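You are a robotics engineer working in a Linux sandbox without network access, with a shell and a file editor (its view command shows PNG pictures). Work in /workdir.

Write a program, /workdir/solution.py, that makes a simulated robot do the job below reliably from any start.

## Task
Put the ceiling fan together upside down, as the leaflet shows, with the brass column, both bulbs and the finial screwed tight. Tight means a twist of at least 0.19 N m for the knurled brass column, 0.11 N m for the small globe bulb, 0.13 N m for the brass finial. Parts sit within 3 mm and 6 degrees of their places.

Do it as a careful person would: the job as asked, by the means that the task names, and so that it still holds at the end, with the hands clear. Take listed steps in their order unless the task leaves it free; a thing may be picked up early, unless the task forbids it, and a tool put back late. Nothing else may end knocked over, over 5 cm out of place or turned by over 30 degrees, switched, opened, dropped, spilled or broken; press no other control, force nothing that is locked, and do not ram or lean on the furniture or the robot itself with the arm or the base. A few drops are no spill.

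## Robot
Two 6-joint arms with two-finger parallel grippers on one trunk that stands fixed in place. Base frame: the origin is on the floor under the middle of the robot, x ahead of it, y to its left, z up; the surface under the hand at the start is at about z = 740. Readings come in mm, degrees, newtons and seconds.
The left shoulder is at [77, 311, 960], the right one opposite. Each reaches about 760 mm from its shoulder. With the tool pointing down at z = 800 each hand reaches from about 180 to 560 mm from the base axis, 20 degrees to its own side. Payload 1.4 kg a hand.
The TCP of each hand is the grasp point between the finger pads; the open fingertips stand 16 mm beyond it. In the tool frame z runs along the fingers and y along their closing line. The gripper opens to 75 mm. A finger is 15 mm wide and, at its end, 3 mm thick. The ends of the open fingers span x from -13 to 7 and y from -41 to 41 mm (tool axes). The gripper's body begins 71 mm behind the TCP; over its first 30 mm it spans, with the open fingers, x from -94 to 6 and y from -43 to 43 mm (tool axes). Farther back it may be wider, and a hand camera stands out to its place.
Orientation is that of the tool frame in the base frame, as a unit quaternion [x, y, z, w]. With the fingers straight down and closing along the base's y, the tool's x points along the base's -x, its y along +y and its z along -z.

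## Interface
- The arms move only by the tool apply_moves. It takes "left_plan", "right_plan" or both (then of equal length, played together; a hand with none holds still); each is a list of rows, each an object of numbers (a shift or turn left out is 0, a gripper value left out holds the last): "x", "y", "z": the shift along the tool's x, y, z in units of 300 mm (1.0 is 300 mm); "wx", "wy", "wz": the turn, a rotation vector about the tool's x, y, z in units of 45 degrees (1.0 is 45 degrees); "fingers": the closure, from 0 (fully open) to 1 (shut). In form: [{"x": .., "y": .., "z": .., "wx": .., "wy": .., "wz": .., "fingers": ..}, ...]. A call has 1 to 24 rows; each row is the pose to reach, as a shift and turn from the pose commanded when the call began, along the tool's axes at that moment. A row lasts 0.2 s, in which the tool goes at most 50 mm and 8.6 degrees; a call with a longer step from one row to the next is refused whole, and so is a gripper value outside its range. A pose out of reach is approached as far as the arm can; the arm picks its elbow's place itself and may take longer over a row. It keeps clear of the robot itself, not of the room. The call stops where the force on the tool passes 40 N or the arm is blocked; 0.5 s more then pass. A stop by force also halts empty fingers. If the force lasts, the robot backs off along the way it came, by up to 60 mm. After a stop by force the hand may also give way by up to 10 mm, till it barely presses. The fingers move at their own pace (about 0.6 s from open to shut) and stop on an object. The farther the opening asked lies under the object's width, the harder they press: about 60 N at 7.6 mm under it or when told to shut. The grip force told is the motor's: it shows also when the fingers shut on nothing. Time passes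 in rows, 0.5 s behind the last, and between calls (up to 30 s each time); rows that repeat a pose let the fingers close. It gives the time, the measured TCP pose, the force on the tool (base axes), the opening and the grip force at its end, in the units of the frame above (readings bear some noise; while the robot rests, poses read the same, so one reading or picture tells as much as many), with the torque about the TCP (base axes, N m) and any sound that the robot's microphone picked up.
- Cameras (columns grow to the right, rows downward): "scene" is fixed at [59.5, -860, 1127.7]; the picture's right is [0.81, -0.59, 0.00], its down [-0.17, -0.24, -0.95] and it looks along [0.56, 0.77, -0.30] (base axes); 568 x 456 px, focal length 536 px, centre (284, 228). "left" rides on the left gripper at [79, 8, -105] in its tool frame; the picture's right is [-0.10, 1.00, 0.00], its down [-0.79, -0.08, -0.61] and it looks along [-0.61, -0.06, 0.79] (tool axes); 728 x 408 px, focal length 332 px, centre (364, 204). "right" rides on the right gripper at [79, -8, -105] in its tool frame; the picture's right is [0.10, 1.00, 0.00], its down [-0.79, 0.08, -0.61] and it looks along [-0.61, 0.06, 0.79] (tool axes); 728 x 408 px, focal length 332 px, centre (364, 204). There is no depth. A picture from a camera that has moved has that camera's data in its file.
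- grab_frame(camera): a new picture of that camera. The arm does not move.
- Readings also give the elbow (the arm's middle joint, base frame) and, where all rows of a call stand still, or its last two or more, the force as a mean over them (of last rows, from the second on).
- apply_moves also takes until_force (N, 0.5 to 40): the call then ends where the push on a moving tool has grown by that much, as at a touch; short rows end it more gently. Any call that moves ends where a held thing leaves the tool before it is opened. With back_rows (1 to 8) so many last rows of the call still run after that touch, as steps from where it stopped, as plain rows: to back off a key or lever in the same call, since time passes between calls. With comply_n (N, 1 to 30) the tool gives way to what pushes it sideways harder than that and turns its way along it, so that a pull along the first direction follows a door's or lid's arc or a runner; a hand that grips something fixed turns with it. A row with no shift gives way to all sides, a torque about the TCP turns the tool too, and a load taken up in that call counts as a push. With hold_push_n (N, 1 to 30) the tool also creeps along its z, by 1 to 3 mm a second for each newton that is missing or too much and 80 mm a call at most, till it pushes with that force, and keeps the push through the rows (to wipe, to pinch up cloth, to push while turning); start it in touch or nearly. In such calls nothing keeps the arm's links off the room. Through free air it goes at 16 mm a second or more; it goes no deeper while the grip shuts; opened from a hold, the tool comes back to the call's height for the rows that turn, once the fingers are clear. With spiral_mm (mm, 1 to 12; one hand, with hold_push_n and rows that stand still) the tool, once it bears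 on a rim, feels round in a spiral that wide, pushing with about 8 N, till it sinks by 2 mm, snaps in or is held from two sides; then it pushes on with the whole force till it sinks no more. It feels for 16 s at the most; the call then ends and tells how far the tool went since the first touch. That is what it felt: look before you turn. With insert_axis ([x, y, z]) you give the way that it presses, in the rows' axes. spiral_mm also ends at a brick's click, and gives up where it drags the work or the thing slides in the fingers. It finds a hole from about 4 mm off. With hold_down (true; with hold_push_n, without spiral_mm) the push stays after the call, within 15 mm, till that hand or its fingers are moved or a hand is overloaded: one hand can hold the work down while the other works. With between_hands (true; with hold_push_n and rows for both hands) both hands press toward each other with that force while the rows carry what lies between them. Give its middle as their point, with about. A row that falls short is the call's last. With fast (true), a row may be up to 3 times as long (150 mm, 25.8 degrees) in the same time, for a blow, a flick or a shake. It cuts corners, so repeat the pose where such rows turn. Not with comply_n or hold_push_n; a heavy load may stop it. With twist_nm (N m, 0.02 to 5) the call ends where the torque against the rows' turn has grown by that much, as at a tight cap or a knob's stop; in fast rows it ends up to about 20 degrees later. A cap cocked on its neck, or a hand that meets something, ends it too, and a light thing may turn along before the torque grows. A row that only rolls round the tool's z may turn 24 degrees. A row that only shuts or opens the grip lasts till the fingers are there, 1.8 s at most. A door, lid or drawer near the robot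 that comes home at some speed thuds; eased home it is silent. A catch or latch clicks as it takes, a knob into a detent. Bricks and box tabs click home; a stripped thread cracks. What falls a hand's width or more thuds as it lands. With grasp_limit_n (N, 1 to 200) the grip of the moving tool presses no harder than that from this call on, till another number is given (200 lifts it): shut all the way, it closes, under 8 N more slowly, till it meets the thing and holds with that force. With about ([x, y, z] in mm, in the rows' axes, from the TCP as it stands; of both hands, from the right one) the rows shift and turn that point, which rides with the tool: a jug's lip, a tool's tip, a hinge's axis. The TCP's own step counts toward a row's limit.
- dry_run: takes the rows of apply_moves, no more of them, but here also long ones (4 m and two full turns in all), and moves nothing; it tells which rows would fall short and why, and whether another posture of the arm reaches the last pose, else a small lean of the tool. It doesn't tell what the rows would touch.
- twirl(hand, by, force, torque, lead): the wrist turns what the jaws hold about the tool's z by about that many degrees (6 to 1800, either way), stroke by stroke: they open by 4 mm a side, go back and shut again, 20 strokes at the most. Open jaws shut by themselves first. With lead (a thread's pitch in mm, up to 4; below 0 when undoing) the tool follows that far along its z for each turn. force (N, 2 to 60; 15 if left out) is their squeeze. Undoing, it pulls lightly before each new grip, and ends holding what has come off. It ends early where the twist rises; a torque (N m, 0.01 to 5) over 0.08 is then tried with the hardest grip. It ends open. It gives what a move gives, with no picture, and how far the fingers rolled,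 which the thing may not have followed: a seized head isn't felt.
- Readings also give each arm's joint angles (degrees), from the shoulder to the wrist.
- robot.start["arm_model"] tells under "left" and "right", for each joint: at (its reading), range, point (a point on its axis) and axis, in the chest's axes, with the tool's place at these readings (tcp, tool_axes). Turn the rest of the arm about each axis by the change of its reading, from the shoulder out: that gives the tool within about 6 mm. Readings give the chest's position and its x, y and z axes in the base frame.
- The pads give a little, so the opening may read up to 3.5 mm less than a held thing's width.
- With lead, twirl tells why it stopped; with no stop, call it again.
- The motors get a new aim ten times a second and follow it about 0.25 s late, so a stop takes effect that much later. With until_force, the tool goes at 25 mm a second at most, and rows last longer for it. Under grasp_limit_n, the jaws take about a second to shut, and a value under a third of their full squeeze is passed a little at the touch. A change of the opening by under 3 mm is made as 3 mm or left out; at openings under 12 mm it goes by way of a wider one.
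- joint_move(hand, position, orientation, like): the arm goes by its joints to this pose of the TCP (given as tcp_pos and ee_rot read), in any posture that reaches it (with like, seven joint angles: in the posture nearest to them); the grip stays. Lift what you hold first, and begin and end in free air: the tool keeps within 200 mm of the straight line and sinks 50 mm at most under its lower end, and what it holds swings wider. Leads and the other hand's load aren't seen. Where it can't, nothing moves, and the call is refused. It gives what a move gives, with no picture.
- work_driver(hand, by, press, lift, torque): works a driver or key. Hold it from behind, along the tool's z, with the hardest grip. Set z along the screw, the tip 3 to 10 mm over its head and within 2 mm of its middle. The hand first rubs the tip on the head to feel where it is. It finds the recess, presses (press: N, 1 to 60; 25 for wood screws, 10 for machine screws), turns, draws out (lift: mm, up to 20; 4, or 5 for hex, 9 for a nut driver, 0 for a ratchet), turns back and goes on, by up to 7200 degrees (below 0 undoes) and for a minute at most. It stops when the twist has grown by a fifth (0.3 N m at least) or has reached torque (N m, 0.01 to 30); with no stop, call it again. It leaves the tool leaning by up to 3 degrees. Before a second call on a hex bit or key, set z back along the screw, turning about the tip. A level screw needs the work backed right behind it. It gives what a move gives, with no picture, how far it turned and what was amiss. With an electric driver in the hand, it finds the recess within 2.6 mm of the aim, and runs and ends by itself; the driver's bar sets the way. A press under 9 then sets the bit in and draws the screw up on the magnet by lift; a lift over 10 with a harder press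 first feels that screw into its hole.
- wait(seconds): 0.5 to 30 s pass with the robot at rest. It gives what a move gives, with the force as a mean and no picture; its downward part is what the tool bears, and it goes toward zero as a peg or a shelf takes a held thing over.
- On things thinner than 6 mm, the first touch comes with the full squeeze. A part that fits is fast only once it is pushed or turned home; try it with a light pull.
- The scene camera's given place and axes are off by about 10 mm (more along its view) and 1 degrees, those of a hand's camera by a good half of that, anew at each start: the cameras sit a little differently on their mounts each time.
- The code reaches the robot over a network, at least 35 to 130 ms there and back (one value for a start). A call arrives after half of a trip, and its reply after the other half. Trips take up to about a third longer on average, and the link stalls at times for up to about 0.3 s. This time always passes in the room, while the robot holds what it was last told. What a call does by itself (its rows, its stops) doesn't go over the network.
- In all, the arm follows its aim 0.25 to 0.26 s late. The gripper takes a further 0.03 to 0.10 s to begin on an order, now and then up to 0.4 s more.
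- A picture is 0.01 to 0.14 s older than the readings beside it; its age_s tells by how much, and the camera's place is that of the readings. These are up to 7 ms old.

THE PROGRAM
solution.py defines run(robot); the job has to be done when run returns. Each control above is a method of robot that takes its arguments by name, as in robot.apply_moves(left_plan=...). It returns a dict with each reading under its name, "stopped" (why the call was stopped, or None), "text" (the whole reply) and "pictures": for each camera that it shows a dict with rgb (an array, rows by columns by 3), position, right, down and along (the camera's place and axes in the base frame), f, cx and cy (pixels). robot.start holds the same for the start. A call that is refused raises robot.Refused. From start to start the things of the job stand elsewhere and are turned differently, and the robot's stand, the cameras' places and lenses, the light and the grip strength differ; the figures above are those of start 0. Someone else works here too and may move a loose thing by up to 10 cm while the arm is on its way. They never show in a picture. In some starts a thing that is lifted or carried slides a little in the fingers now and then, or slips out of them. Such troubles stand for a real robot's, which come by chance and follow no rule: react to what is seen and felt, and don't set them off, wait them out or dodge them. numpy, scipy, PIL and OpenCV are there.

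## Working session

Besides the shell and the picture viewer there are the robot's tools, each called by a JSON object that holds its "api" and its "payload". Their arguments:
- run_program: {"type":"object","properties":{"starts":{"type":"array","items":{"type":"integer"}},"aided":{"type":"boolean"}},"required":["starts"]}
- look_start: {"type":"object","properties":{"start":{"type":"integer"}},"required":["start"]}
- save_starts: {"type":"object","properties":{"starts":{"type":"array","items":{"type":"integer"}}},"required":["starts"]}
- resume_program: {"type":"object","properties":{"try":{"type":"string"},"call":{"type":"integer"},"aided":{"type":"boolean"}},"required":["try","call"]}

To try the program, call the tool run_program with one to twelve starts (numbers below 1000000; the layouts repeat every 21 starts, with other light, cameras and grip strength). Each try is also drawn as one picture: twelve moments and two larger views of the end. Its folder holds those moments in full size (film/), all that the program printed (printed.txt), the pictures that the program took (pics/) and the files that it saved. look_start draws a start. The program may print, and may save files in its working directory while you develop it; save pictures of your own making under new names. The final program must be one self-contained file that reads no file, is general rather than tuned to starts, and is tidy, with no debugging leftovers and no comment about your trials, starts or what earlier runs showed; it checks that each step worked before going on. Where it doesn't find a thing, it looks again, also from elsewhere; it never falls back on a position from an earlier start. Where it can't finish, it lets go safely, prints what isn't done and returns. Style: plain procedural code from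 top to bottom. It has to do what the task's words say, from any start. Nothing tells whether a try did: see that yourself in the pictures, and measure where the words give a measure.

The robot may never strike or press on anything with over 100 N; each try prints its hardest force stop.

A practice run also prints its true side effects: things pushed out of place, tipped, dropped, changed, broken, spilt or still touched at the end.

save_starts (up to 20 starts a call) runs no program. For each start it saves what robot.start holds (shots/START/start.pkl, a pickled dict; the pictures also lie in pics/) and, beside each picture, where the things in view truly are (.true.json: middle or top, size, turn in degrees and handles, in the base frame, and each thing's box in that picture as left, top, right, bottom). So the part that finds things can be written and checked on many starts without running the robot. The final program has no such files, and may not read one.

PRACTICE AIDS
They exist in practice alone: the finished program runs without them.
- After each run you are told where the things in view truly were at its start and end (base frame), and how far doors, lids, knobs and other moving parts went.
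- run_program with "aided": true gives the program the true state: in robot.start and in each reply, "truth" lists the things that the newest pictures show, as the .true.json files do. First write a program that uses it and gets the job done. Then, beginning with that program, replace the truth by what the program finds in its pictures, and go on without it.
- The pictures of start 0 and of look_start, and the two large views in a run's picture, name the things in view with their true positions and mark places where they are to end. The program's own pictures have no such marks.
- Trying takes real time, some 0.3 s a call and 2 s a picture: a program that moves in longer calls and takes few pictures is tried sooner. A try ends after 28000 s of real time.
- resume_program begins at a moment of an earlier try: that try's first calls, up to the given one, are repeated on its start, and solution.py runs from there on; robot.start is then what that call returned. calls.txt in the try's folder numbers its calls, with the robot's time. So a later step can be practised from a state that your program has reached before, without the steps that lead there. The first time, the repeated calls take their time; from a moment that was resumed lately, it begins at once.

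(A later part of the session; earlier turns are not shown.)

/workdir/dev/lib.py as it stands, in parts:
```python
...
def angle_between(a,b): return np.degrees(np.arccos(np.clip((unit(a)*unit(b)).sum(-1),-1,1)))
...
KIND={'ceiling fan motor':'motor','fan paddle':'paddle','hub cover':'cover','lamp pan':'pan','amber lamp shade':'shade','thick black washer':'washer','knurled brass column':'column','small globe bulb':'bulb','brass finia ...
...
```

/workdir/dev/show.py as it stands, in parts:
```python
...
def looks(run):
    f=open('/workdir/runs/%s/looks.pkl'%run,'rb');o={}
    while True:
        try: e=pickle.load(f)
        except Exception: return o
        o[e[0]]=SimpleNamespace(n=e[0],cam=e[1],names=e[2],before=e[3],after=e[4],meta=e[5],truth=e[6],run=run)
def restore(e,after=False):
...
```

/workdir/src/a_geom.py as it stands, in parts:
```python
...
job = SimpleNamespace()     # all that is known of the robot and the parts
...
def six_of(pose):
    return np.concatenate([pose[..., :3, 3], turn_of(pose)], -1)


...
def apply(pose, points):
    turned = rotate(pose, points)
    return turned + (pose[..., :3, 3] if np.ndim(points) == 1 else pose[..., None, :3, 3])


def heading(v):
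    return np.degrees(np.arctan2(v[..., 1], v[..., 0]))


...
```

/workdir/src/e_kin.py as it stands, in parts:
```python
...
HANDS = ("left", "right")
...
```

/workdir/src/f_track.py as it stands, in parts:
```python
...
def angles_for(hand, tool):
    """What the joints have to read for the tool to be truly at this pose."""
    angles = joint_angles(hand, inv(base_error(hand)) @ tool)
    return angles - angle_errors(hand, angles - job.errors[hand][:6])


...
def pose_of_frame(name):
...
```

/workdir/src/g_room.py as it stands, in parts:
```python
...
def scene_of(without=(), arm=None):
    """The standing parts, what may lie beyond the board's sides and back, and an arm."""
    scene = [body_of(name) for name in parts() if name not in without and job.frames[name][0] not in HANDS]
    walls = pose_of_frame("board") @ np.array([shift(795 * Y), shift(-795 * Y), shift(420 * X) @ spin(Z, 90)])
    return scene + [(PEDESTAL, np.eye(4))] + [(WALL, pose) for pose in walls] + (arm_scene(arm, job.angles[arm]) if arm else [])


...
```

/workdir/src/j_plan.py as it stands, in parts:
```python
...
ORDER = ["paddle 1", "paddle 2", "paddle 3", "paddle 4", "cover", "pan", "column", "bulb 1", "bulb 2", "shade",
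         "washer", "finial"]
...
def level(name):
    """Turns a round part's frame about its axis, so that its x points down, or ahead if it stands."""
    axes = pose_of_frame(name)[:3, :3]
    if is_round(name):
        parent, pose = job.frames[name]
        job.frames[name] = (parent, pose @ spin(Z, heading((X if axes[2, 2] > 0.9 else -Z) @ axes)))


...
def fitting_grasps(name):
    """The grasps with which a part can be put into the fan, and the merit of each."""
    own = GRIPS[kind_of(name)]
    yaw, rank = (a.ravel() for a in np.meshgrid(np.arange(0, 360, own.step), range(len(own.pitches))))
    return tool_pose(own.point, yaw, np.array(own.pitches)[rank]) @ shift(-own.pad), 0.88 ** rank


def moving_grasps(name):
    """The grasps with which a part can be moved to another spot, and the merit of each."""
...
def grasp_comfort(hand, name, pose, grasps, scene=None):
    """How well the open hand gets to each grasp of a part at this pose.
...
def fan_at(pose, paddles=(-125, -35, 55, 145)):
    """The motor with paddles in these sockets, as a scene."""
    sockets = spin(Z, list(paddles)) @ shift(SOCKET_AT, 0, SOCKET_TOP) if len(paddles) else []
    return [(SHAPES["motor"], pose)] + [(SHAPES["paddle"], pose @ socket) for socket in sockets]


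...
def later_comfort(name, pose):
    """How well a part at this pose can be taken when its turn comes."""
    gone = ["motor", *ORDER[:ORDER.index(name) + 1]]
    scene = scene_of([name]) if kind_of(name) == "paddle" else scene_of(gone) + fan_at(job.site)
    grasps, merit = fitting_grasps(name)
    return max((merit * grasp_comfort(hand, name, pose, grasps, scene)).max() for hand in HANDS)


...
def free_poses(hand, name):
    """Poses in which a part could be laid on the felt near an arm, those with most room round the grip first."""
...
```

```bash
cd /workdir; cat src/g_room.py src/i_find.py; cat dev/a14.py; sed -n 1,60p dev/show.py
```

```text
# ---------------------------------------------------------------- room to move
# Scenes are lists of (shape, pose) that an arm has to keep clear of.

PEDESTAL = bulk(block(-200, 160, 500, 600, 870))
FELT_BODY = bulk(block(-245, 245, 520, -30, 0))
TABLE_BODY = bulk(block(-400, 600, 900, -40, TABLE - FELT))
WALL = bulk(block(-600, 600, 100, -9, 95))


def other_hand(hand):
    return HANDS[hand == "left"]


def ground():
    return [(FELT_BODY, pose_of_frame("board")), (TABLE_BODY, pose_of_frame("board"))]


def body_of(name, pose=None):
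    return SHAPES[kind_of(name)], pose_of_frame(name) if pose is None else pose


@lru_cache(maxsize=None)
def berth_shape(radius):
    """The room round an elbow and its forearm that the robot does not let the other arm enter."""
    return bulk(moved(lathe([(radius / 2, -radius), (radius, -radius / 2), (radius, 160)]), spin(Y, -14)))


def arm_scene(hand, angles):
    """An arm in a posture, with its load."""
    links = true_links(hand, angles)
    return [(shape, links[link] @ pose) for shape, link, pose in bodies_of(hand)] + [(berth_shape(job.berth), links[2])]


def scene_of(without=(), arm=None):
    """The standing parts, what may lie beyond the board's sides and back, and an arm."""
    scene = [body_of(name) for name in parts() if name not in without and job.frames[name][0] not in HANDS]
    walls = pose_of_frame("board") @ np.array([shift(795 * Y), shift(-795 * Y), shift(420 * X) @ spin(Z, 90)])
    return scene + [(PEDESTAL, np.eye(4))] + [(WALL, pose) for pose in walls] + (arm_scene(arm, job.angles[arm]) if arm else [])


def skin_of(shape):
    if "skin" not in shape:
        shape["skin"] = skin(shape, 30 if any(shape is link for link in ARM_SHAPES.values()) else 9)
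    return shape["skin"]


def gaps(points, scene, reach):
    """For each row of points, its least distance to the scene, up to reach."""
    least = np.full(len(points), float(reach))
    rows, points = np.repeat(np.arange(len(points)), points.shape[1]), points.reshape(-1, 3)
    order = np.argsort(points[:, 2])
    rows, points = rows[order], points[order]
    for shape, pose in scene:
        corners = apply(pose, np.vstack(shape["solids"]))
        low, high = corners.min(0) - reach, corners.max(0) + reach
        below = points[:np.searchsorted(points[:, 2], high[2])]
        near = np.flatnonzero(((below > low) & (below < high)).all(1))
        local = apply(inv(pose), points[near])
        for planes, middle, radius in hulls(shape) if len(near) else []:
            close = np.flatnonzero(length(local - middle) < radius + reach)
            np.minimum.at(least, rows[near[close]], (local[close] @ planes[:, :3].T + planes[:, 3]).max(1))
    return least


def points_of(bodies, links):
    return np.concatenate([apply(links[:, link] @ pose, skin_of(shape)) for shape, link, pose in bodies], 1)


def clearance(hand, angles, scene, reach=30):
    """The room that the arm and its load have in each of these postures."""
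    points = points_of(bodies_of(hand)[1:], true_links(hand, np.reshape(angles, (-1, 6))))
    return gaps(points.astype(np.float32), scene + ground(), reach).reshape(np.shape(angles)[:-1])


def comfort(hand, stages, scene, close, opening):
    """How well the empty hand can pass through stages of poses, from 0 (not at all) to 1.

    The fingertips have to keep well off the scene, but may come near the close bodies and brush the ground.
    """
    angles = angles_for(hand, np.asarray(stages))
    ease = ((leeway(angles).min(0) - 1) / 12).clip(0, 1)
    least = np.ones(len(ease))
    for postures in angles:
        able = np.flatnonzero(ease * least)
        if len(able):
            links = true_links(hand, postures[able])
            points = points_of(bodies_of(hand, opening)[1:5], links).astype(np.float32)
            tips = length(points[0] - links[0, 6, :3, 3]) < opening / 2 + 18
            rooms = [(gaps(points[:, tips], close, 3) - 0.3) / 2, (gaps(points[:, tips], ground(), 3) + 1) / 3,
                     (gaps(points[:, tips], scene, 8) - 1) / 7, (gaps(points[:, ~tips], scene + close + ground(), 12) - 2) / 10]
            least[able] = np.minimum(least[able], np.clip(rooms, 0, 1).prod(0))
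    return ease * least


def leeway(angles):
    """How far a posture is from the joints' limits."""
    return np.minimum(angles - LOWEST, HIGHEST - angles).min(-1)


def between(a, b, step):
    """Postures from a to b, without a, at most step degrees apart."""
    count = int(np.abs(b - a).max() / step) + 1
    return a + (b - a) * np.arange(1, count + 1)[:, None] / count


def straight(a, b, step=4.0):
    """Poses on the straight way from a to b, without a."""
    way, swing = b[:3, 3] - a[:3, 3], turn_of(b @ inv(a))
    count = int(max(length(way), 2 * length(swing)) / step) + 1
    part = np.arange(1, count + 1)[:, None] / count
    return shift(way * part) @ turn(swing * part, a[:3, 3]) @ a


def route(hand, goal):
    """A path of postures to the goal that keeps clear of everything, by a lazily checked road map."""
    scene, ends = scene_of(arm=other_hand(hand)), np.array([job.angles[hand], goal])
    room = clearance(hand, ends, scene)
    tools = true_links(hand, ends)[:, 6]
    lifted = angles_for(hand, shift(np.outer([25, 50, 90, 150], Z))[:, None] @ tools)
    lifted = np.vstack([*lifted, *(ends - np.outer([6, 15, 30], np.eye(6)[1])[:, None])])
    steps = np.vstack([far * toward(np.arange(0, 360, 45)) + up * Z for far in (35, 75) for up in (0, 10, 100)])
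    aside = np.vstack(angles_for(hand, shift(steps)[:, None] @ tools))
    dice = np.random.default_rng(0)
    around = ends[0] + dice.random((160, 1)) * (ends[1] - ends[0]) + dice.normal(size=(160, 6)) * 18 - [0, 18, 0, 0, 0, 0]
    nodes, checked = ends, {}
    for more, wanted in ((ends[:0], 20), (lifted, 20), (around[:40], 20), (aside, 20), (around[40:], 20), (ends[:0], 6)):
        more = more[leeway(more) > -5].clip(LOWEST, HIGHEST)
        nodes = np.vstack([nodes, more[clearance(hand, more, scene) > 15] if len(more) else more])
        costs = 10 + length((nodes[:, None] - nodes) * [1.5, 1.5, 1.2, 0.7, 0.7, 0.5])
        for _ in range(2 * len(nodes)):
            for a, b in [pair for pair, least in checked.items() if least < wanted]:
                costs[a, b] = costs[b, a] = np.inf
            before = dijkstra(costs, indices=1, return_predecessors=True)[1]
            if before[0] < 0:
                break
            stops = [0]
            while stops[-1] != 1:
                stops.append(before[stops[-1]])
            for pair in zip(stops, stops[1:]):
                if pair not in checked:
                    path = between(*nodes[list(pair)], 2.5)
                    away = length(true_links(hand, path)[:, None, 6, :3, 3] - tools[:, :3, 3])
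                    rooms = clearance(hand, path, scene, reach=20)
                    checked[pair] = np.where(rooms < (room - 2 + 0.15 * away).min(1), rooms, 20).min()
                if checked[pair] < wanted:
                    break
            else:
                return nodes[stops[1:]]
    raise Failed("no free way for the %s arm" % hand)


# ---------------------------------------------------------------- finding the parts
# Tints are brightness, red over green and green over blue, as logarithms against the felt's. Each kind of part
# has a spot with the tints that it may show there, and ways to rest, each with the headings to try.

TINTS = dict(felt=(0, 0, 0), shadow=(-0.5, 0.04, 0.03), white=(0.12, -0.07, -0.13), black=(-1.1, -0.06, -0.14),
             red=(-0.5, 0.16, -0.14), amber=(0.1, 0.17, 0.36), brass=(-0.55, 0.26, 1.0))
SPOTS = dict(motor=(130 * Z, "black"), pan=(3 * Z + 28 * X, "white"), cover=(10 * Z - 42 * X, "white"),
             shade=(50 * Z, "amber"), column=(28 * Z, "brass"), paddle=(170 * X, "red white"),
             washer=(6 * Z - 10 * X, "black"), bulb=(38.6 * Z, "white"), finial=(9 * Z, "brass"))
RESTS = dict(motor=[(np.eye(4), range(0, 90, 15))], pan=[(np.eye(4), range(0, 180, 20))],
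             cover=[(np.eye(4), [0])], shade=[(np.eye(4), [0])], washer=[(np.eye(4), [0])],
             column=[(np.eye(4), [0]), (shift(12.05 * Z) @ spin(Y, 90) @ shift(-28 * Z), range(0, 360, 15))],
             bulb=[(shift(16 * Z) @ spin(Y, 74) @ shift(-38.6 * Z), range(0, 360, 20))],
             finial=[(np.eye(4), [0]), (shift(12 * Z) @ spin(Y, 90) @ shift(-9 * Z), range(0, 360, 20)),
                     (shift(12.95 * Z) @ spin(Y, 118) @ shift(-9 * Z), range(0, 360, 20))],
             paddle=[(shift(5 * Z) @ spin(Y, 4) @ spin(X, -11) @ shift(-170 * X), range(0, 360, 5))])
STANDS = [shift(-200.3, y, 24.4) @ spin(Y, 3) for y in (-450, -325, 325, 450)]
NAMES = ["motor", "shade", "pan", "cover", "column", "paddle 1", "paddle 2", "paddle 3", "paddle 4",
         "washer", "finial", "bulb 1", "bulb 2"]


def grid(half_x, half_y, step):
    x, y = np.meshgrid(np.arange(-half_x, half_x + 1, step), np.arange(-half_y, half_y + 1, step))
    return np.c_[x.ravel(), y.ravel(), np.zeros(x.size)]


def tints_at(picture, points, blinds):
    """The tints at these points in the camera's frame, and which of the points are in plain view."""
    pixels = project(picture, points)
    shown = inside(picture, pixels) & (points[:, 2] > 25)
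    for shape, pose, margin in blinds:
        shown[shown] = ~hidden(apply(inv(pose), points[shown]), inv(pose)[:3, 3], shape, margin)
    columns, rows = np.round(pixels * shown[:, None]).astype(int).T
    return np.log(picture["rgb"][rows, columns] + 4) @ [[0.5, 1, 0], [0.5, -1, 1], [0, 0, -1]], shown


def resting_place(name, pose):
    """A part's place on the board. On the felt its height and tilt are known; over the edge or beside it, less so."""
    extent = np.abs(apply(pose, skin_of(SHAPES[kind_of(name)]))).max(0)
    if name == "motor":
        return "board", pose, [40, 40, 0.2, 0.1, 0.1, 9]
    if kind_of(name) == "paddle":
        return "board", pose, [6, 6, 5, 6, 6, 4]
    if extent[0] > 241 or extent[1] > 516:
        return "board", shift(-4 * Z) @ pose, [6, 6, 4, 14, 14, 10]
    tilt = 0.2 if pose[2, 2] > 0.999 else 1.5
    return "board", pose, [6, 6, 0.3, tilt, tilt, 10]


def unclaimed(name, spots):
    """Which spots on the board may be a paddle's own: those of no other one, and at first only on its stand's side."""
    free = (spots[:, 1] * STANDS[int(name[-1]) - 1][1, 3] > 0) | (name in job.last_seen)
    for other, stand in zip(ORDER, STANDS):
        pose = inv(pose_of_frame("board")) @ pose_of_frame(other) if other in job.frames else stand
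        free &= (other == name) | (length((spots - apply(pose, SPOTS["paddle"][0]))[:, :2]) > 50)
    return free


def likely_poses(picture, camera, name):
    """Resting poses on the board at which the picture shows the tint and the lines of a part, the best first."""
    back = inv(pose_of_frame(camera + " camera"))
    board = back @ pose_of_frame("board")
    blinds = [(shape, back @ pose, margin + 3) for shape, pose, margin in blinds_for(camera, name)]
    tints, shown = tints_at(picture, apply(board, grid(230, 500, 20)), blinds)
    if shown.sum() < 10:
        return []
    palette = np.median(tints[shown], 0) + np.array(list(TINTS.values()))
    (spot, own), found = SPOTS[kind_of(name)], []
    for rest, headings in RESTS[kind_of(name)]:
        points = grid(252, 620, 4) - 24 * X + Z * apply(rest, spot)[2]
        seen, height = apply(board, points), inv(board)[2, 3]
        tints, shown = tints_at(picture, seen * height / max(height - points[0, 2], 1), blinds)
        nearest = np.array(list(TINTS))[length((tints[:, None] - palette) * [0.25, 1, 1]).argmin(1)]
        points = points[shown & np.isin(nearest, own.split()) & (length(seen) < 650)]
        points = points[unclaimed(name, points)] if kind_of(name) == "paddle" else points
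        tiles = np.unique(points // 90, axis=0, return_inverse=True)[1].ravel()
        for tile in np.flatnonzero(np.bincount(tiles) > 2):
            for turned in spin(Z, list(headings)) @ rest:
                poses = shift(points[tiles == tile] - apply(turned, spot)) @ turned
                lines = visible_lines(picture, SHAPES[kind_of(name)], board @ poses[len(poses) // 2], [])
                if lines["weights"].sum() > 8:
                    some = {key: values[::1 + len(values) // 50] for key, values in lines.items()}
                    scores = (overlap(picture, some, board @ poses, 2.5) - 0.3) * np.sqrt(lines["weights"].sum())
                    found.append((scores.max(), poses[scores.argmax()]))
    return [pose for _, pose in sorted(found, key=lambda pair: -pair[0])[:10]]


def plain_amount(name):
    """How much of a part's lines has to be in view to tell whether it is there."""
    return 16 if WEIGHTS.get(kind_of(name), 20) < 0.5 else 40


def hunt(picture, camera, name):
    """Searches a picture for a part whose place is not known. A paddle is sought in its stand first.

    A part that was lost over its seat may also be in it.
    """
    if kind_of(name) == "paddle":
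        attach(name, "board", STANDS[int(name[-1]) - 1], [1.5, 1.5, 1, 2, 1.5, 2])
        seen = fit(picture, camera, name)
        if seen.share > 0.4 and seen.amount > 50:
            return sight(picture, camera, name)
        del job.frames[name]
        if seen.amount < 50:
            return seen
    places = [resting_place(name, pose) for pose in likely_poses(picture, camera, name)]
    if name in job.seats and name in job.last_seen:
        carrier, pose = job.seats[name]
        if length((job.last_seen[name] - apply(pose_of_frame(carrier) @ pose, middle_of(name)))[:2]) < 25:
            places.append((carrier, shift(2 * Z) @ pose, SEATS[kind_of(name)].play + [0, 0, 3, 0, 0, 0]))
    if places:
        seen = try_places(picture, camera, name, places)
        if seen.share > 0.42 and seen.amount > plain_amount(name):
            return sight(picture, camera, name)
        del job.frames[name]
        return seen
from show import *
def desc(h,T,n,g):
    a=angles_for(h,T@g);ball=apply(inv(g),GRIPS[kind_of(n)].point)
    return '%s angles %s point in tool %s askew %.0f pitch %.0f tilt %.0f'%(h,a.round(),ball.round(),np.degrees(np.arcsin(abs(g[2,1]))),angle_between((T@g)[:3,2],-Z),np.degrees(np.arcsin((T@g)[2,1])))
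for run,n in (('018_start98',56),('018_start98',59),('018_start98',65),('018_start84',23),('018_start88',10),('018_start101',17),('017_start63',17),('017_start65',10)):
    e=looks(run)[n];restore(e,True)
    b=max(('bulb 1','bulb 2'),key=lambda b:length((pose_of_frame(b)[:3,3]-SHOULDERS['right'])[:2]))
    t=time.time();level(b);G,m=moving_grasps(b);mer=[m*grasp_comfort(h,b,pose_of_frame(b),G) for h in HANDS]
    s,h,g,p=best_move(b,HANDS,G,mer)
    c=apply(pose_of_frame(b),38.6*Z)-SHOULDERS['right']
    print(run,n,'d %.0f rel %.0f'%(length(c[:2]),wrap(heading(pose_of_frame(b)[:3,2])-heading(c))),'n',(mer[1]>0).sum(),'best %.3f'%mer[1].max(),'s %.3f'%s,h and desc(h,pose_of_frame(b),b,g),'%.1fs'%(time.time()-t))
e=looks('018_start88')
n=max(k for k in e if e[k].before['reply']['t']<603);restore(e[n],True)
s,h,g=best_fitting_grasp('paddle 4');print('P4',s,h and desc(h,as_gripped('paddle 4',pose_of_frame('paddle 4')),'paddle 4',g))
h,g,p=plan_move('paddle 4');print('move',h and desc(h,as_gripped('paddle 4',pose_of_frame('paddle 4')),'paddle 4',g),h and six_of(p))
for run,n in (('018_start101',311),('018_start101',324),('018_start104',335)):
    e=looks(run)[n];p=restore(e,False)
    for k in ['motor','board']: sight(p,e.cam,k)
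    seek(p,e.cam,'finial');s,h,g=best_fitting_grasp('finial');print(run,'fit',s,h)
    h,g,p=plan_move('finial');print('  move',h and desc(h,pose_of_frame('finial'),'finial',g),h and (p[:3,3].round(),angle_between(p[:3,2],Z),later_comfort('finial',p)))
"""show.py run look-numbers [scale] [cols] [crop]; a negative number draws no lines"""
from lib import *
import copy
def looks(run):
    f=open('/workdir/runs/%s/looks.pkl'%run,'rb');o={}
    while True:
        try: e=pickle.load(f)
        except Exception: return o
        o[e[0]]=SimpleNamespace(n=e[0],cam=e[1],names=e[2],before=e[3],after=e[4],meta=e[5],truth=e[6],run=run)
def restore(e,after=False):
    for k,v in e.before.items(): setattr(job,k,copy.deepcopy(v))
    job.cov=job.cov.astype(float);job.berth=getattr(job,"berth",78);job.missed=getattr(job,"missed",[])
    if after: job.frames=dict(e.after['frames']);job.errors=dict(e.after['errors'])
    if len(job.errors['left'])==21:
        for h in HANDS:
            job.errors[h]=np.r_[job.errors[h],0,0];k=job.slots[h].stop;job.cov=np.insert(np.insert(job.cov,[k,k],0,0),[k,k],0,1)
            job.slots={n:slice(s.start+2*(s.start>=k),s.stop+2*(s.stop>=k)) for n,s in job.slots.items()}
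    rgb=cv2.imread('/workdir/runs/%s/j/%d.jpg'%(e.run,e.n))[...,::-1];p=prepare(dict(e.meta,rgb=rgb));p['raw']=rgb;return p
if __name__=='__main__':
    L=looks(sys.argv[1]);ims=[];a=sys.argv[3:];s=float(a[0]) if a else .7;crop=eval(a[2]) if len(a)>2 else None
    for n in eval('['+sys.argv[2]+']'):
        e=L[abs(n)];p=restore(e,True);ims.append(draw(p,e.cam,[x for x in e.names if x in job.frames] if n>0 else [],s=s,crop=crop,label='%d %s'%(n,e.cam)))
    mont(ims,int(a[1]) if len(a)>1 else 2,1,rot=False)
```

```bash
cd /workdir; cat dev/hooks.py | head -150; cat dev/t2.sh; cat dev/tw.py
```

```text
"""Development hooks: logging of looks and moves. exec'd into the program's globals."""
import copy,traceback
DEV=SimpleNamespace(f=None,n=0,open=None,seen=[],depth=0,truth=[],t0=time.time())
def flush_look():
    if DEV.open:
        cam,before,meta=DEV.open;DEV.open=None
        say('#%d'%DEV.n,cam[0].upper(),'; '.join(s for _,s in DEV.seen))
        after=dict(frames=dict(job.frames),errors=dict(job.errors))
        with open('looks.pkl','ab') as f: pickle.dump((DEV.n,cam,[n for n,_ in DEV.seen],before,after,meta,DEV.truth),f)
def say(*a):
    flush_look()
    if DEV.f is None: DEV.f=open('trace.txt','w')
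    print('%6.1f'%job.reply['t']+' '*DEV.depth,*a,file=DEV.f,flush=True)
def state(h):
    r=job.reply;return 'F%s M%s o%.1f g%.0f'%(fmt(r.get(h+'_mean force',r[h+'_contact_force'])),fmt(r[h+'_torque'],2),r[h+'_opening'],r[h+'_grasp_force'])
def fmt(v,d=1): return '['+' '.join('%g'%(round(float(x),d)+0.0) for x in np.ravel(v))+']'
def snapshot(): return {k:copy.deepcopy(v) for k,v in vars(job).items() if k not in('robot','reply')}|{'reply':{k:v for k,v in job.reply.items() if k not in('pictures','truth')}}
_sight=sight
def sight(picture,camera,name,*a,**k):
    before=pose_of_frame(name);eye=pose_of_frame(camera+' camera');out=_sight(picture,camera,name,*a,**k)
    m=middle_of(name);d=apply(inv(pose_of_frame(camera+' camera'))@pose_of_frame(name),m)-apply(inv(eye)@before,m)
    if out.amount>8: DEV.seen.append((name,'%s %d/%.2f%s'%(name.replace('paddle ','P').replace('bulb ','B'),out.amount,out.share,fmt(d) if length(d)>.75 else '')))
    return out
def picture_from(hand):
    flush_look();r=job.robot.grab_frame(camera=hand);p=r['pictures'][hand];DEV.n+=1;DEV.seen=[];DEV.truth=r.get('truth',[])
    os.makedirs('j',exist_ok=True);cv2.imwrite('j/%d.jpg'%DEV.n,p['rgb'][...,::-1],[cv2.IMWRITE_JPEG_QUALITY,96,cv2.IMWRITE_JPEG_SAMPLING_FACTOR,cv2.IMWRITE_JPEG_SAMPLING_FACTOR_444])
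    before=snapshot();before['cov']=before['cov'].astype(np.float32);DEV.open=(hand,before,{k:p[k] for k in('f','cx','cy')})
    return prepare(p)
def true_of(*kinds): return ' '.join('%s%s y%g t%g'%(KIND[t['name']],fmt(t['centre']),t['yaw'],t['tilt']) for t in DEV.truth if KIND.get(t['name']) in kinds)
_take_readings=take_readings
class TimeUp(Exception): pass
DEV.budget=1e9
def take_readings(reply):
    if time.time()-DEV.t0>DEV.budget: raise TimeUp()
    flush_look();_take_readings(reply)
    for line in reply['text'].split('\n'):
        if re.search('sound|heard|microphone|click|crack|thud',line): say('SOUND',line)
    if reply.get('stopped'): say('STOPPED',reply['stopped'])
import re
def brief(a):
    if isinstance(a,np.ndarray): return fmt(six_of(a),0) if a.shape==(4,4) else fmt(a,1) if a.size<7 else '..'
    return '%.3g'%a if isinstance(a,float) else getattr(a,'__name__',str(a))
def traced(fname,enter=True,after=None):
    f=globals()[fname]
    def g(*a,**k):
        label=fname+' '+' '.join(brief(x) for x in a)
        if enter: say('>',label)
        DEV.depth+=enter
        try: r=f(*a,**k)
        except Failed as e:
            if not hasattr(e,'said'): say('FAILED in',fname,':',e);e.said=True
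            raise
        finally: DEV.depth-=enter
        if after: say('=',fname,after(r,*a))
        return r
    g.__name__=fname;globals()[fname]=g
def at_seat(r,h,n,*a): return fmt(offset(n))+' '+state(h) if n in job.frames else ''
def held(h): return riders(h)[0] if riders(h) else None
for _n in ('put_in','screw_tight','clear_hands','shove','take','lay_down','enter','survey'): traced(_n)
for _n in ('line_up','sink','rub','lower'): traced(_n,False,at_seat)
traced('swing',False,lambda r,h,n,ang,*a:'%g yaw %.1f '%(ang,heading(tool_of(h)[:3,1])-90)+at_seat(r,h,n))
traced('let_go',False,lambda r,h,n,*a:at_seat(r,h,n)+' '+true_of('motor',kind_of(n)))
traced('look_twice',False,at_seat)
traced('settle',False,lambda r,h,g,*a:fmt(job.angles[h]-g,2)+(fmt(offset(held(h))) if held(h) in job.seats else ''))
traced('close_on',False,lambda r,h,n,*a:state(h)+' '+fmt(six_of(r))+' '+true_of(kind_of(n),'motor'))
traced('forget',False,lambda r,n:n)
traced('best_fitting_grasp',False,lambda r,n:'%.2f %s %s'%(r[0],r[1],brief(pose_of_frame(n)@r[2]) if r[1] else ''))
traced('plan_move',False,lambda r,n:'%s %s -> %s'%(n,r[0],brief(r[2]) if r[0] else ''))
traced('best_seat_pose',False,None)
traced('best_turning_grasp',False,lambda r,n:'%s back %.0f pitch %.0f %s'%(r[0],turn_of(r[2]@inv(r[1]))[2],angle_between(r[1][:3,2],-Z),fmt(joint_angles(r[0],pose_of_frame(n)@r[1]),0)))
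traced('roll',False,lambda r,h,n,*a:at_seat(r,h,n))
traced('bites',False,lambda r,h,n:str(r)+' '+at_seat(r,h,n))
traced('make_sure',False,lambda r,h,n:fmt(offset(n))+' '+true_of(kind_of(n)))
traced('twist_of',False,lambda r,h,a:'%.3f yaw %.1f '%(r,heading(tool_of(h)[:3,1])-90)+state(h))
traced('tighten',False,lambda r,h,n,w,b:'%.3f of %.2f'%(r,w))
traced('miss_of_motor',False,lambda r,g:fmt(r[0])+' %.1f '%r[1]+true_of('motor'))
def checkpoint(label):
    with open('state_%s.pkl'%label.replace(' ',''),'wb') as f: pickle.dump((job.robot.n,snapshot()),f)
    say('CHECKPOINT',label,'call',job.robot.n,'cpu %.0f real %.0f'%(time.process_time(),time.time()-DEV.t0))
def resume(robot,run,label):
    n,s=pickle.load(open('/workdir/runs/%s/state_%s.pkl'%(run,label),'rb'))
    for k,v in s.items(): setattr(job,k,v)
    job.robot=Log(robot);job.robot.n=n
_persist=persist
def persist(step,*a):
    if step.__name__ in('fit_part','shove','fit_paddle'): checkpoint(step.__name__[:3]+'_'+(a[0] if isinstance(a[0],str) else str(len(job.done))))
    return _persist(step,*a)
_run=run
def run(robot,body=None):
    try: (body or _run)(Log(robot))
    except TimeUp: say('TIME UP')
    except Exception as e: say('CRASH',traceback.format_exc());print('CRASH',repr(e))
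    say('END',job.done,'cpu %.0f real %.0f'%(time.process_time(),time.time()-DEV.t0))
# t2.sh run from to keep-regex : trace with only some parts' fits
awk -v a=$2 -v b=$3 '$1+0>=a && $1+0<=b' /workdir/runs/$1/trace.txt | python3 -c "
import sys,re
k=sys.argv[1]
for l in sys.stdin:
    m=re.match(r'( *[\d.]+ +#\d+ [LR]) (.*)',l)
    if m:
        s=[x for x in m[2].split('; ') if re.match(k,x)]
        if s: print(re.sub(' +',' ',m[1]),'; '.join(s))
    else: print(re.sub(' +',' ',l.rstrip())[:${5:-150}])
" "$4"
import sys,re
run=sys.argv[1];names=sys.argv[2].split(',') if len(sys.argv)>2 else None
cur=None;line=''
for l in open('/workdir/runs/%s/trace.txt'%run):
    m=re.match(r'\s*([\d.]+)\s+> screw_tight (.*)',l)
    if m: cur=m.group(2).strip();show=not names or cur in names
    if m and show: print('--',run,cur,'t',m.group(1))
    if re.search(r'> (put_in|clear_hands)',l): cur=None
    if not cur or not show: continue
    if 'best_turning' in l: print('  ',l.split('=')[1].strip())
    elif '= roll ' in l: line='roll'
    elif 'close_on' in l and '=' in l:
        mm=re.search(r'o([\d.]+) g(\d+).*motor\[.*?\] y(-?\d+)',l);line='grip o%s g%s motor %s:'%mm.groups() if mm else 'grip?'
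    elif 'twist_of' in l:
        mm=re.search(r'twist_of (\S+) yaw (\S+)',l);line+=' %.2f@%.0f'%(float(mm.group(1)),float(mm.group(2)))
    elif 'make_sure' in l:
        mm=re.search(r'make_sure \[(\S+) (\S+) (\S+)',l);tr=re.findall(r'\[\S+ \S+ (\d+)\] y(-?\d+)',l)
        print('   %s %s -> h%s true %s'%(l.split()[0],line,mm.group(3),' '.join('%s/%s'%t for t in tr)));line=''
    elif re.search('FAILED|SOUND|STOPPED',l): print(l.strip()[:150])
```

```bash
cd /workdir/dev; cat > b1.py <<'EOF'
from show import *
for run in ('019_start99','019_start109'):
    L=looks(run)
    last=None
    for n,e in L.items():
        restore_frames=e.after['frames']
        if 'finial' in restore_frames and ('finial' in e.names):
            P=restore_frames['finial'][1]
            key=(tuple((P[:3,3]/6).round()),round(P[2,2],1),round(heading(P[:3,2])/15))
            if key!=last:
                last=key
                tr=[t for t in e.truth if KIND.get(t['name'])=='finial']
                restore(e,True)
                W=pose_of_frame('finial')
                try: lc=later_comfort('finial',W)
                except Exception as x: lc=-1
                print(run,n,'t %.0f'%e.before['reply']['t'],e.cam,apply(W,9*Z).round(),'tilt %.0f head %.0f'%(angle_between(W[:3,2],Z),heading(W[:3,2])),'later %.2f'%lc,[(t['centre'],t['yaw'],t['tilt']) for t in tr])
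    e=L[max(L)];restore(e,True);print('site',job.site[:3,3],'motor',six_of(pose_of_frame('motor')).round())
EOF
python b1.py
```

```text
019_start99 1 t 5 left [ 328. -141.  761.] tilt 90 head 119 later -1.00 [([341.0, -135.0, 761.0], -150.0, 90)]
019_start99 5 t 29 right [ 342. -141.  761.] tilt 90 head 121 later -1.00 [([341.0, -135.0, 761.0], -150.0, 90)]
019_start99 8 t 41 right [ 341. -141.  761.] tilt 90 head 121 later -1.00 [([341.0, -135.0, 761.0], -150.0, 90)]
019_start99 23 t 120 right [ 341. -140.  761.] tilt 90 head 121 later 0.18 [([341.0, -135.0, 761.0], -150.0, 90)]
019_start99 240 t 1131 right [ 340. -140.  761.] tilt 90 head 121 later 0.20 [([341.0, -134.0, 761.0], -150.0, 90)]
site [478.   0. 749.] motor [475.   2. 749.  -0.   0.  96.]
019_start109 1 t 4 left [ 366. -262.  760.] tilt 87 head -34 later 0.65 [([358.0, -269.0, 761.0], -129.0, 90)]
019_start109 8 t 36 right [ 352. -263.  761.] tilt 87 head -39 later 0.82 [([358.0, -269.0, 761.0], -129.0, 90)]
019_start109 9 t 44 left [ 353. -263.  761.] tilt 87 head -40 later 0.47 [([358.0, -269.0, 761.0], -129.0, 90)]
019_start109 25 t 121 right [ 353. -263.  761.] tilt 89 head -40 later 0.27 [([358.0, -269.0, 761.0], -129.0, 90)]
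019_start109 352 t 1473 right [ 350. -257.  758.] tilt 93 head 121 later 0.00 [([358.0, -269.0, 761.0], -129.0, 90)]
019_start109 354 t 1479 right [ 354. -262.  756.] tilt 85 head -40 later 0.00 [([358.0, -269.0, 761.0], -129.0, 90)]
019_start109 364 t 1484 right [ 355. -262.  753.] tilt 84 head -40 later 0.00 [([358.0, -269.0, 761.0], -129.0, 90)]
site [484.  -9. 749.] motor [478.  -8. 749.  -0.   0.  99.]
```

```bash
cd /workdir/dev; cat a16.py | head -30; cat > b2.py <<'EOF'
from show import *
for run in ('019_start99','019_start109'):
    L=looks(run)
    for n in ([max(L)] if run.endswith('99') else [350,352,max(L)]):
        e=L[n];restore(e,True);name='finial'
        level(name);W=pose_of_frame(name)
        print(run,n,apply(W,9*Z).round(),'tilt %.0f head %.0f'%(angle_between(W[:3,2],Z),heading(W[:3,2])))
        G,m=fitting_grasps(name)
        for h in HANDS:
            c=m*grasp_comfort(h,name,W,G);print(h,'fit',(c>0).sum(),c.max().round(3))
            gone=["motor",*ORDER]
            for lab,sc in (('nominal',scene_of(gone)+fan_at(job.site)),('motor only',scene_of(ORDER)),('no shade',scene_of(['shade','finial'])),('paddles',scene_of(ORDER[4:]))):
                c=m*grasp_comfort(h,name,W,G,sc);k=c.argmax();print('    ',lab,(c>0).sum(),c.max().round(3),six_of(W@G[k]).round(),angles_for(h,W@G[k]).round())
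        G,m=moving_grasps(name)
        for h in HANDS:
            c=m*grasp_comfort(h,name,W,G);print(h,'mov',(c>0).sum(),c.max().round(3),len(free_poses(h,name)))
        print([(p,round(heading(pose_of_frame(p)[:3,0])),pose_of_frame(p)[:3,3].round()) for p in ORDER[:4]])
EOF
python b2.py
```

```text
from show import *
def parts_of(h,n,tools,opening):
    a=angles_for(h,tools);links=true_links(h,a);pts=points_of(bodies_of(h,opening)[1:5],links).astype(np.float32)
    tips=length(pts[0]-links[0,6,:3,3])<opening/2+18;close=[body_of(n)];sc=scene_of([n])
    return a,np.c_[gaps(pts[:,tips],close,9),gaps(pts[:,tips],ground(),9),gaps(pts[:,tips],sc,20),gaps(pts[:,~tips],ground(),30),gaps(pts[:,~tips],sc+close,30)]
for run,n in (('018_start88',10),('017_start65',10),('018_start84',23)):
    e=looks(run)[n];restore(e,True)
    b=max(('bulb 1','bulb 2'),key=lambda b:length((pose_of_frame(b)[:3,3]-SHOULDERS['right'])[:2]));level(b);T=pose_of_frame(b);c=apply(T,38.6*Z);az=heading(c-SHOULDERS['right'])
    print(run,c.round(),'az %.0f axis %.0f'%(az,heading(T[:3,2])))
    for pitch,roll in ((59,25),(59,-25),(62,35),(62,-35)):
        yaws=np.arange(-30,31,10);tools=tool_pose(c,az+yaws,pitch)@spin(Z,roll)@shift(-3,0,-12)
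        a,g=parts_of('right',b,tools,46);ask=np.degrees(np.arcsin(np.abs((inv(T)@tools)[:,2,1])))
        for y,aa,gg,k in zip(yaws,a,g,ask):
            if aa[2]>20: print('  ',pitch,roll,'yaw',y,'J',aa.round(),'askew %.0f'%k,'gaps',gg.round(1))
019_start99 318 [ 340. -140.  761.] tilt 90 head 121
left fit 0 0.0
     nominal 0 0.0 [ 338. -136.  770.  145.  -83.   28.] [ -58.   43.  104.    8.    1. -177.]
     motor only 0 0.0 [ 338. -136.  770.  145.  -83.   28.] [ -58.   43.  104.    8.    1. -177.]
     no shade 0 0.0 [ 338. -136.  770.  145.  -83.   28.] [ -58.   43.  104.    8.    1. -177.]
     paddles 0 0.0 [ 338. -136.  770.  145.  -83.   28.] [ -58.   43.  104.    8.    1. -177.]
right fit 0 0.0
     nominal 2 0.197 [ 337. -134.  769.  133.  -76.   48.] [ 54.  49. 105.  45.  35. -62.]
     motor only 5 0.816 [ 338. -136.  770.  145.  -83.   28.] [ 47.  38. 113.  36.  20. -72.]
     no shade 0 0.0 [ 338. -136.  770.  145.  -83.   28.] [ 47.  38. 113.  36.  20. -72.]
     paddles 0 0.0 [ 338. -136.  770.  145.  -83.   28.] [ 47.  38. 113.  36.  20. -72.]
left mov 0 0.0 160
right mov 0 0.0 160
[('paddle 1', -39, array([514., -29., 836.])), ('paddle 2', 51, array([506.,  42., 836.])), ('paddle 3', 141, array([435.,  34., 836.])), ('paddle 4', -129, array([443., -37., 836.]))]
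019_start109 350 [ 352. -264.  761.] tilt 89 head -39
left fit 0 0.0
     nominal 0 0.0 [ 355. -266.  769.  -53. -151.  -10.] [-59.  88.  13.  98.  10. -23.]
     motor only 0 0.0 [ 355. -266.  769.  -53. -151.  -10.] [-59.  88.  13.  98.  10. -23.]
     no shade 0 0.0 [ 355. -266.  769.  -53. -151.  -10.] [-59.  88.  13.  98.  10. -23.]
     paddles 0 0.0 [ 355. -266.  769.  -53. -151.  -10.] [-59.  88.  13.  98.  10. -23.]
right fit 3 0.911
     nominal 3 0.582 [ 355. -266.  769.  -53. -151.  -10.] [ -5.  45. 100.  52. -12.  33.]
     motor only 3 0.911 [ 355. -266.  769.  -53. -151.  -10.] [ -5.  45. 100.  52. -12.  33.]
     no shade 3 0.911 [ 355. -266.  769.  -53. -151.  -10.] [ -5.  45. 100.  52. -12.  33.]
     paddles 3 0.911 [ 355. -266.  769.  -53. -151.  -10.] [ -5.  45. 100.  52. -12.  33.]
left mov 0 0.0 160
right mov 3 0.729 160
[('paddle 1', -36, array([519., -38., 836.])), ('paddle 2', 54, array([507.,  33., 836.])), ('paddle 3', 144, array([437.,  22., 836.])), ('paddle 4', -126, array([449., -49., 836.]))]
019_start109 352 [ 350. -257.  758.] tilt 93 head 121
left fit 0 0.0
     nominal 0 0.0 [ 347. -253.  766.  143.  -81.   32.] [-63.  63.  67.  25.   1. 171.]
     motor only 0 0.0 [ 347. -253.  766.  143.  -81.   32.] [-63.  63.  67.  25.   1. 171.]
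     no shade 0 0.0 [ 347. -253.  766.  143.  -81.   32.] [-63.  63.  67.  25.   1. 171.]
     paddles 0 0.0 [ 347. -253.  766.  143.  -81.   32.] [-63.  63.  67.  25.   1. 171.]
right fit 0 0.0
     nominal 0 0.0 [ 347. -253.  766.  143.  -81.   32.] [ 31.  28. 136.  15.  24. -89.]
     motor only 5 0.359 [ 345. -254.  766. -149.   89.  -45.] [ 31.  23. 150.  -9.  24. -90.]
     no shade 0 0.0 [ 347. -253.  766.  143.  -81.   32.] [ 31.  28. 136.  15.  24. -89.]
     paddles 0 0.0 [ 347. -253.  766.  143.  -81.   32.] [ 31.  28. 136.  15.  24. -89.]
left mov 0 0.0 160
right mov 0 0.0 160
[('paddle 1', -36, array([519., -38., 836.])), ('paddle 2', 54, array([507.,  33., 836.])), ('paddle 3', 144, array([437.,  22., 836.])), ('paddle 4', -126, array([449., -49., 836.]))]
019_start109 364 [ 355. -262.  753.] tilt 84 head -40
left fit 0 0.0
     nominal 0 0.0 [ 358. -264.  762.  -57. -155.   -8.] [-59.  88.  13.  94.   8. -23.]
     motor only 0 0.0 [ 358. -264.  762.  -57. -155.   -8.] [-59.  88.  13.  94.   8. -23.]
     no shade 0 0.0 [ 358. -264.  762.  -57. -155.   -8.] [-59.  88.  13.  94.   8. -23.]
     paddles 0 0.0 [ 358. -264.  762.  -57. -155.   -8.] [-59.  88.  13.  94.   8. -23.]
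right fit 0 0.0
     nominal 0 0.0 [ 358. -264.  762.  -57. -155.   -8.] [ -4.  43. 105.  45. -10.  36.]
     motor only 0 0.0 [ 358. -264.  762.  -57. -155.   -8.] [ -4.  43. 105.  45. -10.  36.]
     no shade 0 0.0 [ 358. -264.  762.  -57. -155.   -8.] [ -4.  43. 105.  45. -10.  36.]
     paddles 0 0.0 [ 358. -264.  762.  -57. -155.   -8.] [ -4.  43. 105.  45. -10.  36.]
left mov 0 0.0 160
right mov 0 0.0 160
[('paddle 1', -36, array([519., -37., 836.])), ('paddle 2', 54, array([507.,  33., 836.])), ('paddle 3', 144, array([437.,  22., 836.])), ('paddle 4', -126, array([449., -49., 836.]))]
```

```bash
cd /workdir/dev; python show.py 019_start109 "-350,352,354,364" 0.7 2
```

```text
(no output)
```

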